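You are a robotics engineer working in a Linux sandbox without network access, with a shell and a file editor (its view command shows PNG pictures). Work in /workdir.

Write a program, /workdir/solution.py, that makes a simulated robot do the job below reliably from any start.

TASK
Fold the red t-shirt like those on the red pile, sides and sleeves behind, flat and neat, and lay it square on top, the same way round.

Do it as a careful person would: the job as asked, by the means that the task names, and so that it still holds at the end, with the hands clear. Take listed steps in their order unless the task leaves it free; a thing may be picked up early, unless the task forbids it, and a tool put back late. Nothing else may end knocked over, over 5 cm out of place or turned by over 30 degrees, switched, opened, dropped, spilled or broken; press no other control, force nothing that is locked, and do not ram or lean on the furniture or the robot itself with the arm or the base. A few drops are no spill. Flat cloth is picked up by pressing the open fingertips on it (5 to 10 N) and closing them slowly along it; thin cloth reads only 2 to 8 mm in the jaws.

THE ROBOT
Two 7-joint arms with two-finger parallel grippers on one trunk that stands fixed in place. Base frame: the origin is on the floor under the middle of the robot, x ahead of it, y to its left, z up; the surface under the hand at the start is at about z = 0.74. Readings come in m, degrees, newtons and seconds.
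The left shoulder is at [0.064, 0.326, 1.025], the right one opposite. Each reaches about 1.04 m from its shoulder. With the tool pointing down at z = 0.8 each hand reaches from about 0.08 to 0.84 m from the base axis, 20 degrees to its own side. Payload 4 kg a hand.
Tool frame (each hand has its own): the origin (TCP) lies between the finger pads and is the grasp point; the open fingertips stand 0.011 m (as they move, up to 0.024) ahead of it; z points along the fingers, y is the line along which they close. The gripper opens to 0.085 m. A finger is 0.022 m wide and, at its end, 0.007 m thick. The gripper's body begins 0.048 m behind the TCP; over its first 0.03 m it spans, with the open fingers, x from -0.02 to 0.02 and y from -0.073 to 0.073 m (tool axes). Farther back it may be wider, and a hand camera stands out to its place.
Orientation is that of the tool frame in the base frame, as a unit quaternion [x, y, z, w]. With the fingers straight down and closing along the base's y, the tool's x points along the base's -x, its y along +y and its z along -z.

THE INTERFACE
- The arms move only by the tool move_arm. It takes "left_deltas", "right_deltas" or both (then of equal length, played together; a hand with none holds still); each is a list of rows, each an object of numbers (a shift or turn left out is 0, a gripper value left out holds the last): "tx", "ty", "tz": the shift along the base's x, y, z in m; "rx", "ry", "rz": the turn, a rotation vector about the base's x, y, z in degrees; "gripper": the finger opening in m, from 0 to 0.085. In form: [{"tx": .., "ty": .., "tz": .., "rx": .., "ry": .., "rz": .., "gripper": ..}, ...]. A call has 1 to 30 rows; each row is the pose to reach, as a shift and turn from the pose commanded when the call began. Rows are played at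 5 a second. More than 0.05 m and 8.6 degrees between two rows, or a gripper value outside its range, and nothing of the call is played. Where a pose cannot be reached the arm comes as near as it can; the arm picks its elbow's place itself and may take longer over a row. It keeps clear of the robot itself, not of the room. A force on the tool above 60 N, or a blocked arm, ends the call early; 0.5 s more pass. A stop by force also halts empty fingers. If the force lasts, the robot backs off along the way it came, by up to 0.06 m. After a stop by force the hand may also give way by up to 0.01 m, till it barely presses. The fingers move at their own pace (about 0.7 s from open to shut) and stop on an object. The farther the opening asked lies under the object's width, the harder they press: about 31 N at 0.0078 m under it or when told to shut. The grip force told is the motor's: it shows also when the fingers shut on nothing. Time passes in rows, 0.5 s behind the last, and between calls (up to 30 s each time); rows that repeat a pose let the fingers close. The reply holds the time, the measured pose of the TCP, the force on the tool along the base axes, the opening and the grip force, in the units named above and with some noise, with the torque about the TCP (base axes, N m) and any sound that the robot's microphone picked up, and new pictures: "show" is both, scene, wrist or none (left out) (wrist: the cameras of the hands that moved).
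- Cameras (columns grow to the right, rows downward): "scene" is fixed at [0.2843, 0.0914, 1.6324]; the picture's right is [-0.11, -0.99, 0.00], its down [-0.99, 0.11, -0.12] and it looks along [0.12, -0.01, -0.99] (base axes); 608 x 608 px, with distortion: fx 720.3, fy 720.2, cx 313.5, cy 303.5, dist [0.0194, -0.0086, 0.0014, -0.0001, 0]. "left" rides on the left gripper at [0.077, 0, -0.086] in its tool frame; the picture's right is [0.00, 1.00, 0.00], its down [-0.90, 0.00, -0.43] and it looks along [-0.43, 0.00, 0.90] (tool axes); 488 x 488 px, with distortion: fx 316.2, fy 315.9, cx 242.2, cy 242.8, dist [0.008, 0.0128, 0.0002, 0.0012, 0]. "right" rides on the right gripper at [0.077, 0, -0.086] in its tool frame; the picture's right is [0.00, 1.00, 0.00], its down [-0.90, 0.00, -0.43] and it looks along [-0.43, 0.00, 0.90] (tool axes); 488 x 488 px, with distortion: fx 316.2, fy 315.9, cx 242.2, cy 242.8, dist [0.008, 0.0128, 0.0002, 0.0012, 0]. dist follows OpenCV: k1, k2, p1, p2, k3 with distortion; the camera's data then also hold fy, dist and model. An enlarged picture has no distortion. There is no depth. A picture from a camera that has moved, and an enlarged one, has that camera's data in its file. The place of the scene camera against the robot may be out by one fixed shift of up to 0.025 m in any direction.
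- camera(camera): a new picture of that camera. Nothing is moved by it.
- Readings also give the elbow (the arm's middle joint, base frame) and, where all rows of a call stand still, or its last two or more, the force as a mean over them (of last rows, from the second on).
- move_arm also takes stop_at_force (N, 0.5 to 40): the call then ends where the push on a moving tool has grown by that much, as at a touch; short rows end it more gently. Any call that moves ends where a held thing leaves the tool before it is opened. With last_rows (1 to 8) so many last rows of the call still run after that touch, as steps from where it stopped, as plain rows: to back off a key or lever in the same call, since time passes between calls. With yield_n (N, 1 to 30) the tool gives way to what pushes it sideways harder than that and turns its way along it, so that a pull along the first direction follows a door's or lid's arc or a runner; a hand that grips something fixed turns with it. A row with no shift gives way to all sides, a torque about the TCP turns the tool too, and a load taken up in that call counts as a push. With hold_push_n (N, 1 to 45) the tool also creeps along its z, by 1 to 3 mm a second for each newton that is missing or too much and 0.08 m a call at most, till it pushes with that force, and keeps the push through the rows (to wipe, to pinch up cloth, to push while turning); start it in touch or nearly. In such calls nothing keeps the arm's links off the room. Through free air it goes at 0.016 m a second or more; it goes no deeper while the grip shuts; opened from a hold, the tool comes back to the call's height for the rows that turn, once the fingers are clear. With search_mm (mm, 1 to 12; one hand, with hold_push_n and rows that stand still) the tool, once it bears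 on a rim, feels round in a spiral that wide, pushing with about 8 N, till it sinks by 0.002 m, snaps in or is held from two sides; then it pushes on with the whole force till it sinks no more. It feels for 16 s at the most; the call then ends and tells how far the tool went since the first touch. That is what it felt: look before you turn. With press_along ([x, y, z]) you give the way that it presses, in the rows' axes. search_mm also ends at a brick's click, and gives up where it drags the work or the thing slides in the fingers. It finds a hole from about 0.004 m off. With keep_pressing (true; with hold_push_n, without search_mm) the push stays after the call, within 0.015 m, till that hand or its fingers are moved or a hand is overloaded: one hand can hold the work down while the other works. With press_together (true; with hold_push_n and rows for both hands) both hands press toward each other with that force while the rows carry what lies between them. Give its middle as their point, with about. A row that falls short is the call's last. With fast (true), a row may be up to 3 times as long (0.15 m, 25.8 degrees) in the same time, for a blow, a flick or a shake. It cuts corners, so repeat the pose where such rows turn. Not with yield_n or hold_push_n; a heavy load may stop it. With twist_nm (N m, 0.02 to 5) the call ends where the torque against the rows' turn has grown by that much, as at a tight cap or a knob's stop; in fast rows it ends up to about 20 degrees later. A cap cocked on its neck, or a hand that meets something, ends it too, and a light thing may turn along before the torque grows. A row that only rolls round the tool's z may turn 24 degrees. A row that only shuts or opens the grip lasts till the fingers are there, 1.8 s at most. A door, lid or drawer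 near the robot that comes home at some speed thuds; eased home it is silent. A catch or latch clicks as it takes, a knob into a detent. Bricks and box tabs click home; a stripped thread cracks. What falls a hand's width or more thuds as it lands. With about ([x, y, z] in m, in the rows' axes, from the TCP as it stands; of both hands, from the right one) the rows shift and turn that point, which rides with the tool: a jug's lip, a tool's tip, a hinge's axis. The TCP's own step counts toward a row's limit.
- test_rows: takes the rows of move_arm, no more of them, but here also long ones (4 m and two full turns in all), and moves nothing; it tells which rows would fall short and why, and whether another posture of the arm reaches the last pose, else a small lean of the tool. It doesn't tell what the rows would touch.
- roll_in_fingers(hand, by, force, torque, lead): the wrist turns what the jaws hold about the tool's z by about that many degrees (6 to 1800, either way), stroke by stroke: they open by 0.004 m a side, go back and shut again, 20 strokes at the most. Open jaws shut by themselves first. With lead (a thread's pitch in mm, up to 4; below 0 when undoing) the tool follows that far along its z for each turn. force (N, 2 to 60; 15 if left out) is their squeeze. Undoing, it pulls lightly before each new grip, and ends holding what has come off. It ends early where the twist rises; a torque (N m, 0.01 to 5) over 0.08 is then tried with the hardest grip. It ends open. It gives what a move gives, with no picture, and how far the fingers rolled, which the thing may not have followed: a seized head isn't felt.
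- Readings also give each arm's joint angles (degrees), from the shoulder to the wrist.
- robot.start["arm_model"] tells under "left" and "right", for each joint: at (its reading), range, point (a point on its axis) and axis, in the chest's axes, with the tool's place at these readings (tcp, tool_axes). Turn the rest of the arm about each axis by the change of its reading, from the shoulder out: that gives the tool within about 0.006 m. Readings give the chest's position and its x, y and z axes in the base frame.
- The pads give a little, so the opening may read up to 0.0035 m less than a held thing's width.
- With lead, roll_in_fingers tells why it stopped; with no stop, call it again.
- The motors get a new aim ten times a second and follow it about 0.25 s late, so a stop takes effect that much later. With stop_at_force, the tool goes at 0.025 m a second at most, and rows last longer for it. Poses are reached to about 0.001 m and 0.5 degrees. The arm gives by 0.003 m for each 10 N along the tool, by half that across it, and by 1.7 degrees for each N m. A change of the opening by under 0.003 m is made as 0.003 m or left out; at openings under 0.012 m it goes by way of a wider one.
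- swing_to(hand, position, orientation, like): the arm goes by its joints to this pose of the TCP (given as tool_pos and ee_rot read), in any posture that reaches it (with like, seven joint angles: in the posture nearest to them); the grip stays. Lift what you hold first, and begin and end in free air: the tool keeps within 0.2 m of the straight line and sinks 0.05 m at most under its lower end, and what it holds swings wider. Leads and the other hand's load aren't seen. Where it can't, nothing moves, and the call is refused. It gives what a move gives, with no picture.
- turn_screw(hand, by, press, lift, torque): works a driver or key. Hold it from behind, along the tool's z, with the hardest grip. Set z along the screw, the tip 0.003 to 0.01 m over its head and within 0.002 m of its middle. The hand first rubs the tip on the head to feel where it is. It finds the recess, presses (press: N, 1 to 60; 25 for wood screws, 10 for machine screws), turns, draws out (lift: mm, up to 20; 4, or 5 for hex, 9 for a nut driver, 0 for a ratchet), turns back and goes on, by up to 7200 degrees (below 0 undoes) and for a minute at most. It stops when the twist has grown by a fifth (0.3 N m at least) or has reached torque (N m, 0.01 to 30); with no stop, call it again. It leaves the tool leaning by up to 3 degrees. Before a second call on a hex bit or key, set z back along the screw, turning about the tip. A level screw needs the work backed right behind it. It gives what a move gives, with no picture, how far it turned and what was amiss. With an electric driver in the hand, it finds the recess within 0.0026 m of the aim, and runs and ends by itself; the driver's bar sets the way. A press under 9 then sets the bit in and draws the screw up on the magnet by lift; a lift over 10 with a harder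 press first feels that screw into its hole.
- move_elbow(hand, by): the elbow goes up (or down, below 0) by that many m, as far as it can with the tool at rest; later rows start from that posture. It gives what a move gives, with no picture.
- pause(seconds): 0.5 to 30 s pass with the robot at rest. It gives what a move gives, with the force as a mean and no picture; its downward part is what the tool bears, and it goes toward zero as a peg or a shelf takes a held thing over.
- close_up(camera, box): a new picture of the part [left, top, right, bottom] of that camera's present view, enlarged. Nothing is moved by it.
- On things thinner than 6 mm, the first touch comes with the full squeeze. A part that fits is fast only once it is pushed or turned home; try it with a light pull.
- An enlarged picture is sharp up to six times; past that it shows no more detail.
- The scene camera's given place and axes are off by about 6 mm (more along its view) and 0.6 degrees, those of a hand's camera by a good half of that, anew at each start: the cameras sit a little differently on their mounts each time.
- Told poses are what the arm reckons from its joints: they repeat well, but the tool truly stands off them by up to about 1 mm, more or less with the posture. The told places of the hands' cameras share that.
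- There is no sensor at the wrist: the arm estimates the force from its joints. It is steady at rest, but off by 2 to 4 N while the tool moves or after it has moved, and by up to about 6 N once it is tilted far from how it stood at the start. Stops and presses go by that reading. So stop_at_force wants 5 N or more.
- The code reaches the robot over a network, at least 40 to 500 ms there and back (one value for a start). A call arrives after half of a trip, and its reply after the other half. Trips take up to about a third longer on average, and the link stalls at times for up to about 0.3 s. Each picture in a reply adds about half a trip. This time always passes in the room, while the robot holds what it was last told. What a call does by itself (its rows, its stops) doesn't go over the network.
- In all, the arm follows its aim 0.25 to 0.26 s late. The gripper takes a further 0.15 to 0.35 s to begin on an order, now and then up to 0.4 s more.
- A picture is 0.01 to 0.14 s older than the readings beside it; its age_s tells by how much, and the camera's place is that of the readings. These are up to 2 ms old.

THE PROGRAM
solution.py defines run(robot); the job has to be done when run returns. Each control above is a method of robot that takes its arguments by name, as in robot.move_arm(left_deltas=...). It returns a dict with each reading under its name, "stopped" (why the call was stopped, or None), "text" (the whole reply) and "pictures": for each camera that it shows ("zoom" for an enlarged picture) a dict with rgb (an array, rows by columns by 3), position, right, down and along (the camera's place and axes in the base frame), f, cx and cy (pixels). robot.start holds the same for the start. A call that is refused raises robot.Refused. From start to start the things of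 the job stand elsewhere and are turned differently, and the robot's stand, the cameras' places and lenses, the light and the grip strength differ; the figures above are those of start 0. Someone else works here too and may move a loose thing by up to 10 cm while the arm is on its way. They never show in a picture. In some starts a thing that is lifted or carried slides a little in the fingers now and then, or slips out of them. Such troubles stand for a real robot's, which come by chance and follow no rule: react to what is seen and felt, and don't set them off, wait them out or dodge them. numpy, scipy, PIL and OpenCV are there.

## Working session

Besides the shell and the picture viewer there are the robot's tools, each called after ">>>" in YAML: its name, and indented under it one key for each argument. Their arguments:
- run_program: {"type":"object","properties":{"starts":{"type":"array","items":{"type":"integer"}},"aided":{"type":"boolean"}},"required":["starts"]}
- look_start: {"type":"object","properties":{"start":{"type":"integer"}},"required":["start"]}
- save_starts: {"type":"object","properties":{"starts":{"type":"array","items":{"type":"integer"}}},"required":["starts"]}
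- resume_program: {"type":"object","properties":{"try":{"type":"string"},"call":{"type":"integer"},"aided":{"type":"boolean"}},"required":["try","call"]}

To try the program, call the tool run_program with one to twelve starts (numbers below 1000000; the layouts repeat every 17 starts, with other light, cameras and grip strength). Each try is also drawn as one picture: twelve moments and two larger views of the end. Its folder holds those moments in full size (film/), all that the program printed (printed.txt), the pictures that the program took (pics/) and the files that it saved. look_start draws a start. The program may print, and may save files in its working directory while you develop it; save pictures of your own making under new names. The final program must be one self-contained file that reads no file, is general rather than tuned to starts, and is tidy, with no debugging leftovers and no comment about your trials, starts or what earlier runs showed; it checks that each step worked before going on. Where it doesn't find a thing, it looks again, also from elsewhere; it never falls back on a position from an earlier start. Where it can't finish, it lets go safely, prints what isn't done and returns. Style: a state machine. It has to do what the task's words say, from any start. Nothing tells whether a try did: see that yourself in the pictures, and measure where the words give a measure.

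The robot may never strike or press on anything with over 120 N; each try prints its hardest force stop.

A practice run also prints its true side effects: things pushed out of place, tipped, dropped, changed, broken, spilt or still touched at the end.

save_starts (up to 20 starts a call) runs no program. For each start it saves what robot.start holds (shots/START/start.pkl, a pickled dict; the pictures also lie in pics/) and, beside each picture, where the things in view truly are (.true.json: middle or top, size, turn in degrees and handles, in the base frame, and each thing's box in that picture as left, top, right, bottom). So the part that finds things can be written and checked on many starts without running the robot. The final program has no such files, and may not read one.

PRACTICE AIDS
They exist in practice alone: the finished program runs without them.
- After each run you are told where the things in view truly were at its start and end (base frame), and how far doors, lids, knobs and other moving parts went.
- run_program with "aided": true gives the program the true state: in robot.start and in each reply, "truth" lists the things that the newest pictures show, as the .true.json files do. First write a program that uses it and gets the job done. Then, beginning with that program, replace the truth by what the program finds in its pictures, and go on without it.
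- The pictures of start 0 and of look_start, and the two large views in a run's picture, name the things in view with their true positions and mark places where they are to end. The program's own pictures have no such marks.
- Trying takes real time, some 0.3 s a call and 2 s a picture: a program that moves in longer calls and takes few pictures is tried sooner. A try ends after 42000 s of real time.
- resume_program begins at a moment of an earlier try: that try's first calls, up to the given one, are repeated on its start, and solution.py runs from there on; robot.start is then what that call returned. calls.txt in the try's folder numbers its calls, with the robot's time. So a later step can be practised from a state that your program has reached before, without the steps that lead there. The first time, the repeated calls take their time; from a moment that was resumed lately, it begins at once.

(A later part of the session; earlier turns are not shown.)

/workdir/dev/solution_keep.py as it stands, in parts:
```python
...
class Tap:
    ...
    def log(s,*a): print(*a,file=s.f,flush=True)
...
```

View /tmp/a.png

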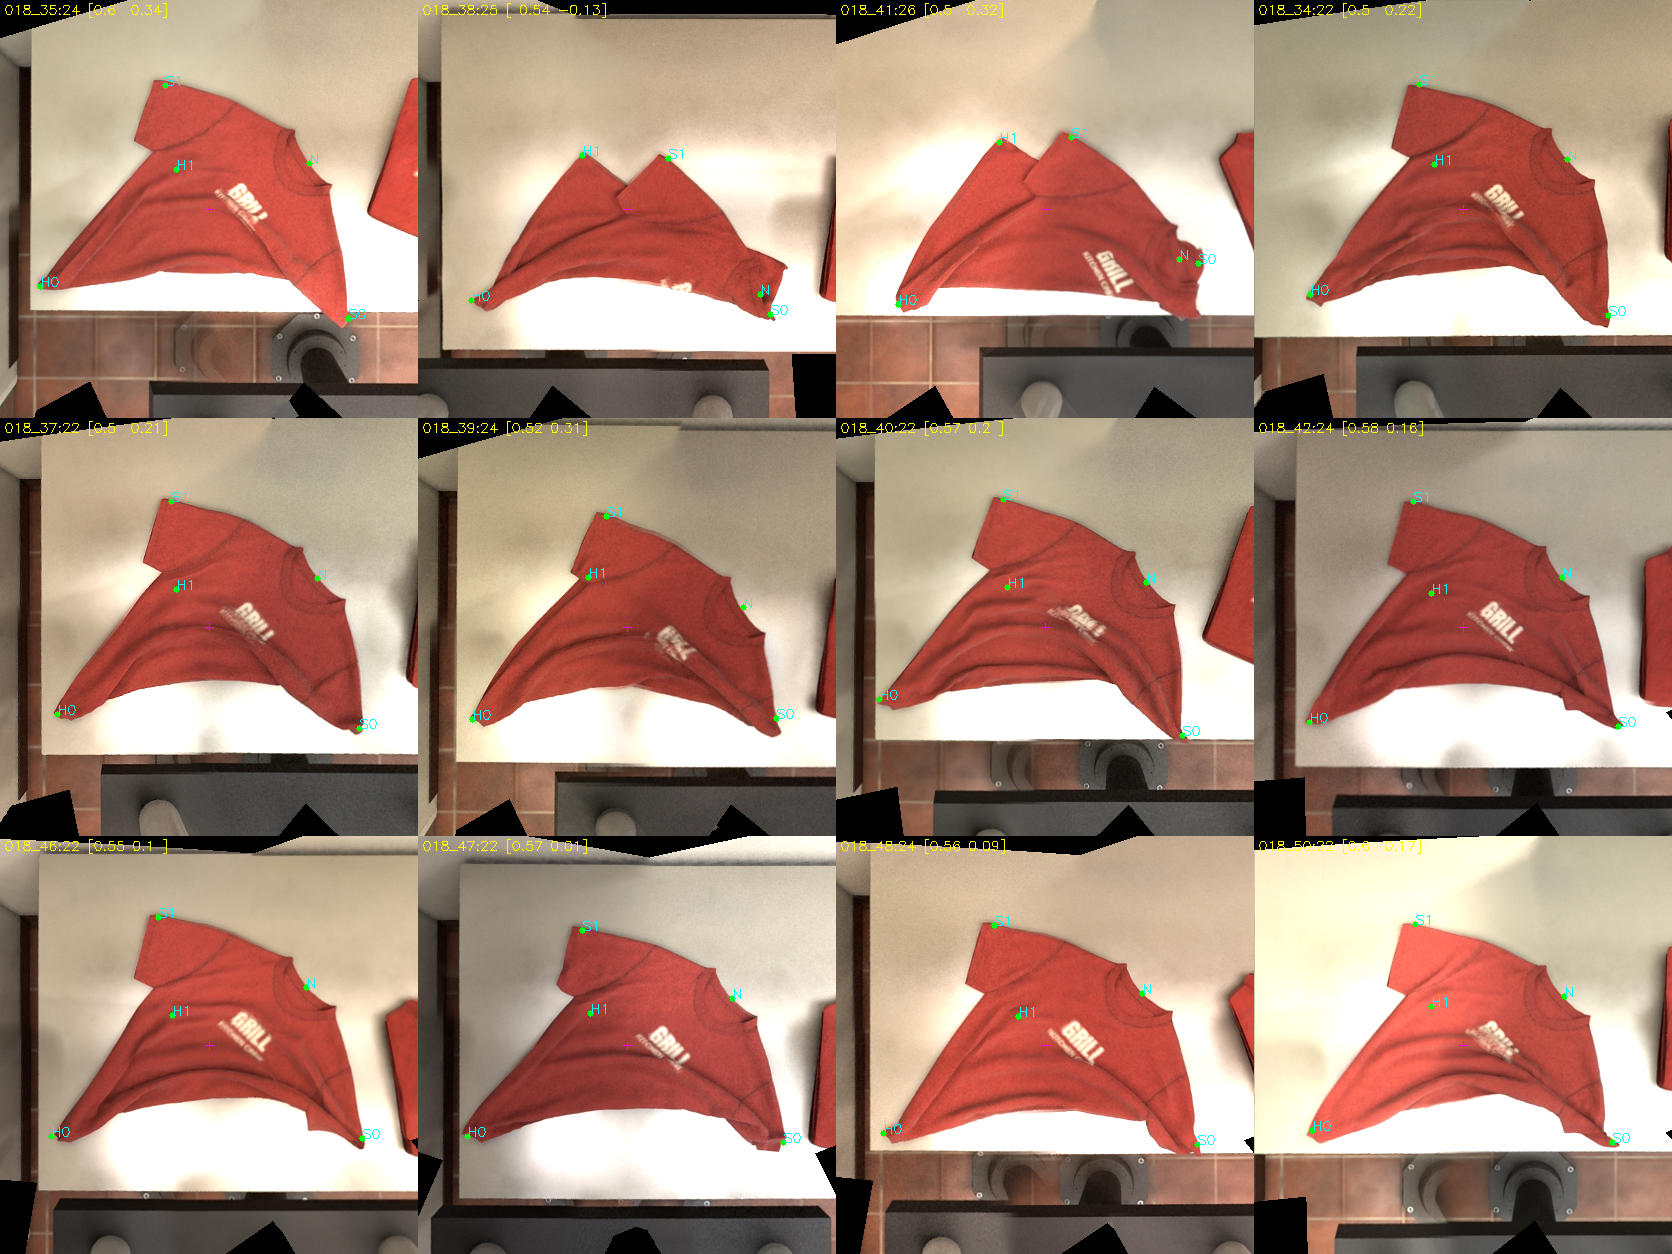

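View /tmp/b.png

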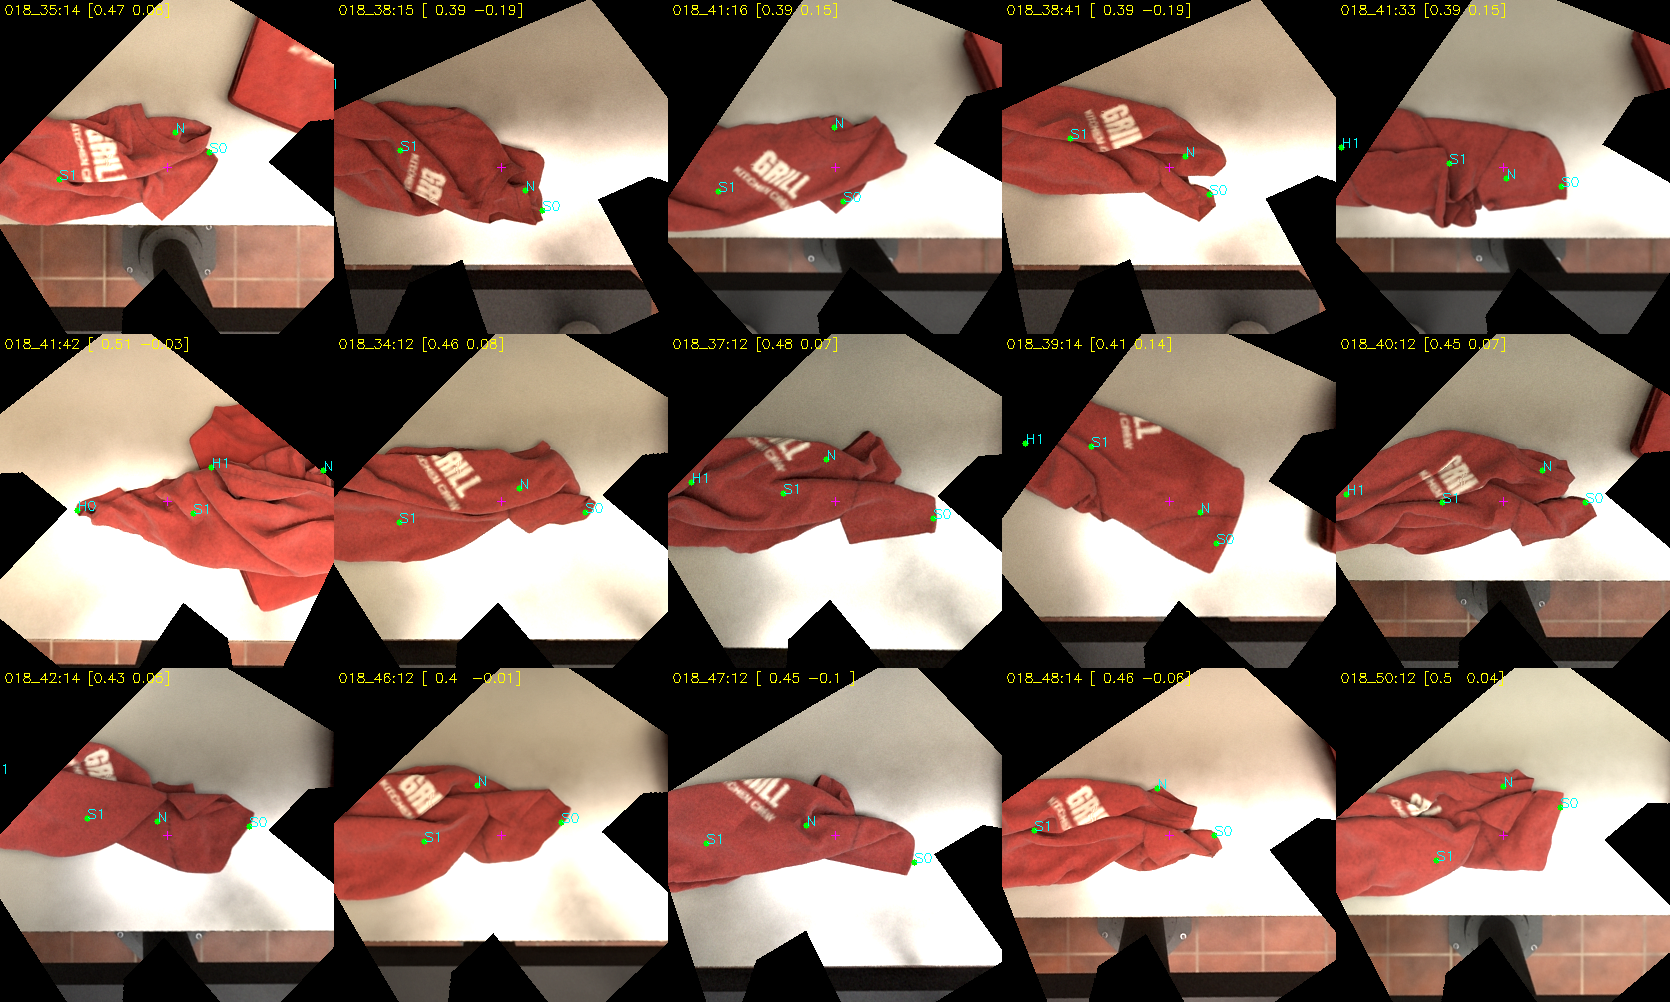

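```bash
cd /workdir; cat > /tmp/t.py <<'E'
import re,glob,numpy as np
for b in('016','018'):
  for f in sorted(glob.glob(f'/workdir/runs/{b}_start*/log.txt')):
    L=open(f).read().split('\n')
    for i,l in enumerate(L):
        if l=='== take_opposite':
            out=[]
            for j in range(i+1,min(i+7,len(L))):
                if re.match(r'\d+ ',L[j]) and L[j+1].startswith('      T'):
                    p=re.search(r' ([lr])(\[[^\]]*\])',L[j]); own=np.array(eval(re.search(r'own(\[\[.*\]\])',L[j+1]).group(1))); neck=eval(re.search(r'neck(\[[^\]]*\])',L[j+1]).group(1))
                    if p: out.append(f"{L[j].split()[2]} {p.group(1)}{np.round(eval(p.group(2)),2)} S0{own[2]} N{np.round(neck,2)}")
            print(f.split('/')[-2][:3],f.split('start')[1][:-8],' | '.join(out[:2]))
E
python3 /tmp/t.py | cut -c1-250; for k in 34 37 39 40 42 46 47 48 50; do awk '/== smooth/{f=1} f' runs/018_start$k/log.txt | grep -E ' T ' | sed 's/.*top//; s/ open.*//' | tr '\n' ' '; echo; done
```

```text
016 1 move14 l[0.48 0.2  1.01] S0[0.507 0.139 0.742] N[0.74 0.16 0.75] | move6 l[0.48 0.2  1.11] S0[0.507 0.139 0.742] N[0.74 0.16 0.75]
016 1 move13 l[ 0.45 -0.03  1.56] S0[ 0.439 -0.117  0.784] N[ 0.53 -0.05  0.86] | move13 l[0.47 0.5  1.04] S0[ 0.36  -0.071  0.741] N[ 0.5  -0.02  0.74]
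016 1 move13 r[0.5  0.18 1.55] S0[0.494 0.177 1.514] N[0.59 0.2  1.3 ] | move13 r[ 0.51 -0.34  1.04] S0[ 0.473 -0.358  0.979] N[ 0.57 -0.32  0.78]
016 10 move13 l[ 0.5  -0.18  1.55] S0[ 0.453 -0.257  0.801] N[ 0.54 -0.17  0.87] | move13 l[0.51 0.34 1.04] S0[ 0.46  -0.243  0.741] N[ 0.54 -0.14  0.74]
016 11 move13 l[0.35 0.08 1.56] S0[ 0.316 -0.037  0.79 ] N[0.43 0.01 0.87] | move13 l[0.36 0.61 1.04] S0[ 0.345 -0.008  0.753] N[0.4  0.12 0.74]
016 12 move14 l[ 0.44 -0.15  1.56] S0[ 0.485 -0.251  0.797] N[ 0.52 -0.18  0.87] | move13 l[0.45 0.37 1.04] S0[ 0.54  -0.215  0.741] N[ 0.47 -0.09  0.74]
016 16 move14 l[ 0.49 -0.12  1.56] S0[ 0.512 -0.253  0.789] N[ 0.62 -0.16  0.87] | move13 l[0.51 0.41 1.04] S0[ 0.51  -0.202  0.742] N[ 0.52 -0.06  0.74]
016 2 move13 l[ 0.4  -0.33  1.55] S0[ 0.429 -0.452  0.817] N[ 0.51 -0.42  0.9 ] | move13 l[0.41 0.19 1.04] S0[ 0.455 -0.409  0.754] N[ 0.46 -0.3   0.74]
016 3 move15 l[ 0.48 -0.1   1.56] S0[ 0.492 -0.079  0.789] N[ 0.56 -0.13  0.87] | move13 l[0.49 0.43 1.04] S0[ 0.391 -0.113  0.744] N[ 0.49 -0.04  0.74]
016 3 move14 l[ 0.48 -0.1   1.56] S0[ 0.5   -0.183  1.4  ] N[ 0.48 -0.14  1.47] | move13 l[0.5  0.43 1.04] S0[0.524 0.36  0.854] N[0.5  0.41 0.93]
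016 4 move13 l[ 0.31 -0.32  0.99] S0[ 0.33  -0.433  0.742] N[ 0.55 -0.36  0.75] | move6 l[ 0.31 -0.31  1.08] S0[ 0.33  -0.433  0.742] N[ 0.55 -0.36  0.75]
016 4 move13 l[ 0.45 -0.29  1.55] S0[ 0.427 -0.4    0.814] N[ 0.48 -0.31  0.9 ] | move13 l[0.46 0.24 1.04] S0[ 0.474 -0.35   0.747] N[ 0.48 -0.23  0.74]
016 4 move14 r[0.44 0.13 1.56] S0[0.467 0.143 1.534] N[0.45 0.11 1.21] | move13 r[ 0.46 -0.39  1.04] S0[ 0.463 -0.408  1.012] N[ 0.47 -0.25  0.75]
016 5 move14 l[0.42 0.02 1.56] S0[0.4   0.016 0.789] N[ 0.49 -0.08  0.88] | move13 l[0.44 0.55 1.04] S0[ 0.365 -0.055  0.743] N[0.45 0.03 0.74]
016 7 move14 l[0.39 0.02 1.56] S0[ 0.423 -0.074  0.784] N[0.51 0.04 0.86] | move13 l[0.4  0.55 1.04] S0[0.345 0.042 0.741] N[0.45 0.04 0.74]
016 8 move13 l[ 0.48 -0.09  1.56] S0[ 0.436 -0.115  0.784] N[ 0.54 -0.19  0.87] | move13 l[0.49 0.43 1.04] S0[ 0.393 -0.141  0.741] N[ 0.52 -0.1   0.74]
016 9 move14 l[ 0.44 -0.18  1.56] S0[ 0.443 -0.271  0.801] N[ 0.44 -0.2   0.87] | move13 l[0.45 0.34 1.04] S0[ 0.467 -0.269  0.753] N[ 0.43 -0.12  0.74]
018 34 move15 l[ 0.45 -0.17  1.55] S0[ 0.406 -0.213  0.784] N[ 0.52 -0.17  0.87] | move17 l[0.46 0.52 1.06] S0[ 0.437 -0.077  0.741] N[0.48 0.04 0.74]
018 35 move14 l[ 0.46 -0.16  1.56] S0[ 0.464 -0.29   0.807] N[ 0.55 -0.27  0.89] | move17 l[0.47 0.52 1.06] S0[0.494 0.008 0.741] N[0.53 0.07 0.76]
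018 37 move15 l[ 0.47 -0.18  1.56] S0[ 0.419 -0.216  0.79 ] N[ 0.54 -0.28  0.87] | move17 l[0.47 0.51 1.06] S0[ 0.445 -0.107  0.75 ] N[0.55 0.08 0.74]
018 38 move14 l[ 0.31 -0.42  1.55] S0[ 0.282 -0.423  0.793] N[ 0.29 -0.53  0.88] | move17 l[0.5  0.24 1.06] S0[ 0.307 -0.26   0.741] N[ 0.34 -0.23  0.78]
018 38 move17 l[ 0.31 -0.42  1.55] S0[ 0.264 -0.432  0.805] N[ 0.29 -0.48  0.89] | move17 l[0.5  0.24 1.06] S0[ 0.337 -0.259  0.741] N[ 0.4  -0.22  0.76]
018 39 move14 l[ 0.27 -0.07  1.56] S0[ 0.231 -0.13   0.79 ] N[ 0.3  -0.12  0.87] | move17 l[0.64 0.52 1.06] S0[0.335 0.055 0.741] N[0.39 0.08 0.74]
018 40 move14 l[ 0.44 -0.18  1.56] S0[ 0.451 -0.298  0.787] N[ 0.53 -0.33  0.87] | move17 l[0.45 0.51 1.06] S0[ 0.45  -0.08   0.745] N[ 0.51 -0.    0.74]
018 41 move15 l[ 0.38 -0.09  1.56] S0[ 0.435 -0.095  0.794] N[ 0.47 -0.22  0.88] | move17 l[0.39 0.59 1.06] S0[0.328 0.137 0.741] N[0.46 0.15 0.74]
018 41 move16 l[ 0.38 -0.09  1.56] S0[ 0.331 -0.049  0.796] N[ 0.37 -0.05  0.88] | move17 l[0.39 0.59 1.06] S0[0.355 0.047 0.741] N[0.37 0.15 0.76]
018 41 move13 r[0.5  0.21 1.55] S0[0.518 0.226 1.538] N[0.48 0.34 1.23] | move17 r[ 0.51 -0.47  1.06] S0[ 0.509 -0.484  1.03 ] N[ 0.56 -0.32  0.8 ]
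018 42 move14 l[ 0.35 -0.19  1.56] S0[ 0.399 -0.302  0.795] N[ 0.42 -0.2   0.87] | move17 l[0.54 0.47 1.06] S0[ 0.446 -0.102  0.742] N[0.45 0.06 0.74]
018 46 move15 l[ 0.39 -0.25  1.55] S0[ 0.436 -0.364  0.805] N[ 0.52 -0.33  0.9 ] | move17 l[0.4  0.43 1.06] S0[ 0.423 -0.12   0.743] N[0.49 0.03 0.75]
018 47 move15 l[ 0.44 -0.34  1.55] S0[ 0.386 -0.422  0.79 ] N[ 0.47 -0.32  0.87] | move17 l[0.45 0.34 1.06] S0[ 0.4   -0.241  0.741] N[ 0.47 -0.05  0.75]
018 48 move14 l[ 0.44 -0.3   1.55] S0[ 0.44  -0.354  0.818] N[ 0.54 -0.41  0.91] | move17 l[0.46 0.38 1.06] S0[ 0.455 -0.143  0.747] N[ 0.54 -0.04  0.74]
018 50 move14 l[ 0.49 -0.2   1.55] S0[ 0.548 -0.309  0.795] N[ 0.63 -0.29  0.88] | move17 l[0.5  0.48 1.06] S0[ 0.553 -0.06   0.742] N[0.59 0.04 0.74]
0.825 0.82 0.82 0.82 
0.816 0.81 0.81 0.81 0.81 
0.819 0.815 0.815 0.815 
0.816 0.815 0.815 0.815 0.815 
0.817 0.813 0.813 0.813 0.813 
0.82 0.821 0.821 0.821 0.821 
0.815 0.812 0.812 0.812 0.812 
0.818 0.817 0.817 0.817 
0.829 0.826 0.826 0.826 0.826 
```

```bash
cd /workdir; ls; wc -l src/*.py dev/wrap.py dev/cfg_main.py; cat src/a_head.py src/b_arms.py
```

```text
dev
o.png
o2.png
o3.png
pics
runs
shots
solution.py
src
start0
   60 src/a_head.py
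  249 src/b_arms.py
  386 src/c_see.py
  310 src/d_cell.py
  446 src/e_job.py
  104 dev/wrap.py
   22 dev/cfg_main.py
 1577 total
"""Unfolds a crumpled t-shirt, folds it like those on the pile and lays it on top."""
import cv2
import numpy as np
from scipy import ndimage, optimize
from scipy.spatial.transform import Rotation

HANDS = ("left", "right")
OPEN = 0.085
CLEAR = 0.125
FINGERS_DOWN = Rotation.from_quat([0, 1, 0, 0])


class Setback(Exception):
    """A step did not work; the state machine looks again and goes on from what it sees."""


class Missed(Setback):
    """A pinch or a look came up empty; nothing was changed, so the step can be tried again."""


class Stuck(Setback):
    """An arm did not get where it was sent."""


class GiveUp(Exception):
    """The job cannot be finished."""


def norm(v):
    return np.linalg.norm(v, axis=-1)


def unit(v):
    v = np.asarray(v, float)
    return v / max(norm(v), 1e-9)


def heading(v):
    return float(np.degrees(np.arctan2(v[1], v[0])))


def toward(degrees):
    return np.array([np.cos(np.radians(degrees)), np.sin(np.radians(degrees))])


def left_of(v):
    return np.array([-v[1], v[0]])


def wrap(degrees, period=360.0):
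    return (degrees + period / 2) % period - period / 2


def at(xy, z):
    return np.array([xy[0], xy[1], z], float)


def other(hand):
    return HANDS[hand == "left"]


# ---------------------------------------------------------------- moving

def finger_reach(opening):
    """How far the fingertips stand ahead of the TCP: they swing forward as they close."""
    return np.sqrt(0.0578 ** 2 - (opening / 2 - 0.0054) ** 2) - 0.0333


def pointing(tilts):
    """The directions of fingers that are tilted by so many degrees toward x and y."""
    angle = np.radians(norm(tilts))
    return np.column_stack([np.radians(tilts) * np.sinc(angle / np.pi)[:, None], -np.cos(angle)])


class Pose:
    """A place for the TCP. `yaw` turns the hand about its fingers (at 180 they close along y,
    with the camera on the far side); `lean` tilts the fingers away from the shoulder and
    `tilt` toward a direction on the table, in degrees."""

    def __init__(self, pos, yaw=None, grip=None, lean=0.0, tilt=(0.0, 0.0)):
        self.pos = np.array(pos, float)
        self.yaw, self.grip, self.lean = yaw, grip, lean
        self.tilt = np.array(tilt, float)

    def but(self, **changes):
        return Pose(**{**vars(self), **changes})

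    def raised(self, by):
        return self.but(pos=self.pos + [0, 0, by])

    def blend(self, goal, t):
        def mix(a, b):
            return a + (b - a) * t
        return Pose(mix(self.pos, goal.pos), mix(self.yaw, goal.yaw), goal.grip,
                    mix(self.lean, goal.lean), mix(self.tilt, goal.tilt))


class Arm:
    """What one arm can reach, and how its hand has to lean to get there."""

    def __init__(self, model, chest):
        points = np.array(model["point"])
        self.shoulder = np.array([*points[0][:2], points[1][2]]) + chest
        self.upper = norm(points[3] - points[1])
        self.fore = norm(points[5] - points[3])
        self.hand = norm(np.array(model["tcp"]) - points[5])

    def radius(self, xy):
        return norm(np.asarray(xy)[..., :2] - self.shoulder[:2])

    def azimuth(self, xy):
        return heading(np.asarray(xy)[:2] - self.shoulder[:2])

    def spare(self, pos):
        """How much farther the stretched arm could reach."""
        return self.upper + self.fore + self.hand - 0.025 - norm(np.asarray(pos) - self.shoulder)

    def strain(self, pos, tilts):
        """How far elbow and wrist would be beyond their easy ranges with each of these tilts."""
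        fingers = pointing(tilts)
        wrist = pos - self.shoulder - self.hand * fingers
        out, span = norm(wrist[:, :2]) + 1e-9, norm(wrist)
        cosine = (span ** 2 + self.fore ** 2 - self.upper ** 2) / (2 * span * self.fore)
        slope = np.arctan2(wrist[:, 2], out) - np.arccos(np.clip(cosine, -1, 1))
        forearm = np.column_stack([wrist[:, :2] * (np.cos(slope) / out)[:, None], np.sin(slope)])
        bend = np.degrees(np.arccos(np.clip((forearm * fingers).sum(1), -1, 1)))
        return np.maximum.reduce([span - (self.upper + self.fore - 0.018), 0.275 - span, (bend - 106) / 300, 0 * span])

    def easy_tilt(self, pose):
        """The pose's tilt, leant in or out as far as the arm needs."""
        extra = np.arange(-60, 135, 0.25)
        tilts = pose.tilt + (pose.lean + extra)[:, None] * toward(self.azimuth(pose.pos))
        return tilts[np.argmin(self.strain(pose.pos, tilts) + 1e-6 * np.abs(extra))]

    def orientation(self, pose):
        tilt = np.radians(self.easy_tilt(pose))
        return (Rotation.from_rotvec([tilt[1], -tilt[0], 0])
                * Rotation.from_euler("z", pose.yaw, degrees=True) * FINGERS_DOWN)

    def fingertips(self, pose):
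        """From the TCP to the place where the shut fingers hold cloth."""
        return self.orientation(pose).apply([0, 0, 0.018])

    def skeleton(self, pose):
        """Points along the arm, with its elbow up, and at the hand's camera."""
        turn = self.orientation(pose)
        wrist, palm, camera = pose.pos + turn.apply([[0, 0, -self.hand], [0, 0, -0.06], [0.06, 0, -0.1]])
        span, way = norm(wrist - self.shoulder), unit(wrist - self.shoulder)
        foot = min((span ** 2 + self.upper ** 2 - self.fore ** 2) / (2 * span), self.upper)
        elbow = self.shoulder + foot * way + np.sqrt(self.upper ** 2 - foot ** 2) * unit([0, 0, 1] - way[2] * way)
        joints = self.shoulder, elbow, wrist, palm
        return np.vstack([np.linspace(a, b, 9) for a, b in zip(joints, joints[1:])] + [camera])

    def overlook(self, xy, z, level):
        """A pose at height z from which the hand's camera sees this place past the fingers."""
        out = toward(self.azimuth(xy))
        for radius in np.arange(max(self.radius(xy), 0.27), 0.24, -0.02):
            pos = at(self.shoulder[:2] + radius * out, z)
            lean = self.easy_tilt(Pose(pos)) @ out
            slant = np.degrees(np.arctan2(self.radius(xy) - radius - 0.04, z + 0.1 - level))
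            if self.spare(pos) > 0.03 and lean <= slant + 16:
                break
        return Pose(pos, self.yaw_for(xy), OPEN, lean=max(lean, slant + 14))

    def yaw_for(self, xy, wish=None):
        """The yaw nearest to `wish` that the wrist allows there; by default the middle of its range."""
        middle = self.azimuth(xy) + 180
        return middle if wish is None else float(np.clip(wish, middle - 160, middle + 160))


class Arms:
    """Both arms, moved together through lists of poses."""

    def __init__(self, robot):
        self.robot = robot
        self.reading = dict(robot.start)
        chest = np.array(robot.start["chest position"])
        self.arm = {h: Arm(robot.start["arm_model"][h], chest) for h in HANDS}
        self.pose = {}
        self.sent = {}

    def __getitem__(self, hand):
        return self.arm[hand]

    def pos(self, hand):
        return np.array(self.reading[hand + "_tool_pos"], float)

    def rot(self, hand):
        return Rotation.from_quat(self.reading[hand + "_ee_rot"])

    def width(self, hand):
        return self.reading[hand + "_width"]

    def force(self, hand):
        return np.array(self.reading[hand + "_contact_force"], float)

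    def gap(self, poses):
        """How near the two arms come to each other in these poses."""
        left, right = (self.arm[hand].skeleton(poses[hand]) for hand in HANDS)
        return norm(left[:, None] - right).min()

    def grasp(self, hand):
        """Where on the table the cloth in this hand is held."""
        return (self.pose[hand].pos + self.arm[hand].fingertips(self.pose[hand]))[:2]

    def call(self, control, **arguments):
        try:
            reply = control(**arguments)
        except self.robot.Refused as refusal:
            raise Stuck(str(refusal)) from refusal
        self.reading.update(reply)
        return reply["stopped"]

    def swing(self, hand, pose):
        """Goes to the pose with the elbow up and the wrist's joints near their middles."""
        turn = self.arm[hand].orientation(pose)
        like = [-self.arm[hand].azimuth(pose.pos), 0, 0, 65, 0, 95, 0]
        self.call(self.robot.swing_to, hand=hand, position=pose.pos.tolist(), orientation=turn.as_quat().tolist(), like=like)
        self.pose[hand] = pose.but(grip=self.width(hand))
        self.sent[hand] = (pose.pos, turn)

    def settle(self):
        """Brings up again the elbows that have drifted round to the side."""
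        for hand in HANDS:
            if abs(self.reading[hand + "_joint angles"][2]) > 55:
                self.swing(hand, self.pose[hand])

    def _leg(self, starts, goals, step, turn):
        """Rows from one pose to the next, for all hands in step."""
        fine = np.linspace(0, 1, 25)
        need = np.zeros(len(fine) - 1)
        for hand, goal in goals.items():
            poses = [starts[hand].blend(goal, t) for t in fine]
            turns = Rotation.concatenate([self.arm[hand].orientation(p) for p in poses])
            angles = np.degrees((turns[1:] * turns[:-1].inv()).magnitude())
            shift = norm(goal.pos - starts[hand].pos) / len(need)
            need = np.maximum(need, np.maximum(angles / turn, shift / step))
        total = np.concatenate([[0], np.cumsum(need + 1e-9)])
        count = max(1, int(np.ceil(total[-1] - 1e-3)))
        times = np.interp(np.linspace(0, total[-1], count + 1)[1:], total, fine)
        return [{h: starts[h].blend(goals[h], t) for h in goals} for t in times]

    def rows(self, ways, step, turn):
        now = {h: self.pose[h] for h in ways}
        rows = []
        for k in range(max(map(len, ways.values()))):
            goals = {}
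            for hand, way in ways.items():
                goal = way[min(k, len(way) - 1)]
                goals[hand] = goal.but(yaw=now[hand].yaw if goal.yaw is None else goal.yaw,
                                       grip=now[hand].grip if goal.grip is None else goal.grip)
            rows += self._leg(now, goals, step[min(k, len(step) - 1)], turn)
            now = goals
        return rows

    def move(self, ways, step=0.048, turn=14, rest=0, **options):
        """Moves the hands through their poses, `step` m a row (one value, or one for each leg).
        Returns the reason if the call was stopped on the way, else None."""
        ways = {h: w if isinstance(w, list) else [w] for h, w in ways.items()}
        rows = self.rows(ways, np.atleast_1d(step), 6.5 if "stop_at_force" in options else turn)
        rows += [rows[-1]] * rest
        show = options.pop("show", "none")
        for first in range(0, len(rows), 30):
            part = rows[first:first + 30]
            stop = self._play(part, show=show if first + 30 >= len(rows) else "none", **options)
            if stop:
                return stop
        return None

    def _play(self, rows, **options):
        deltas, fast = {}, False
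        for hand in rows[0]:
            base_pos, base_turn = last_pos, last_turn = self.sent[hand]
            deltas[hand + "_deltas"] = []
            for pose in (row[hand] for row in rows):
                turn = self.arm[hand].orientation(pose)
                fast |= bool(norm(pose.pos - last_pos) > 0.0495
                             or np.degrees((turn * last_turn.inv()).magnitude()) > 8.4)
                last_pos, last_turn = pose.pos, turn
                values = [*(pose.pos - base_pos), *(turn * base_turn.inv()).as_rotvec(degrees=True),
                          np.clip(pose.grip, 0, OPEN)]
                deltas[hand + "_deltas"].append(
                    dict(zip(("tx", "ty", "tz", "rx", "ry", "rz", "gripper"), map(float, values))))
        if fast:
            options["fast"] = True
        stop = self.call(self.robot.move_arm, **deltas, **options)
        if not stop and any(norm(self.pos(hand) - pose.pos) > 0.035 for hand, pose in rows[-1].items()):
            stop = "a hand fell short"
        for hand, pose in rows[-1].items():
            if stop:
                turn = self.rot(hand).inv()
                pose = min([row[hand] for row in reversed(rows)] + [self.pose[hand]],
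                           key=lambda p: norm(p.pos - self.pos(hand))
                           + 0.1 * (self.arm[hand].orientation(p) * turn).magnitude())
                pose = pose.but(pos=self.pos(hand))
            self.pose[hand] = pose
            loaded = norm(self.force(hand)) > 6 and not stop
            self.sent[hand] = ((pose.pos, self.arm[hand].orientation(pose)) if loaded
                               else (self.pos(hand), self.rot(hand)))
        return stop

    def pictures(self, hands):
        """The hand cameras' pictures of the last call, each with its gripper's opening."""
        shown = self.reading["pictures"]
        return [dict(shown[hand], opening=self.width(hand)) for hand in hands]

    def holds(self, hand):
        return 0.0008 < self.width(hand) < 0.03 and self.pose[hand].grip == 0
```

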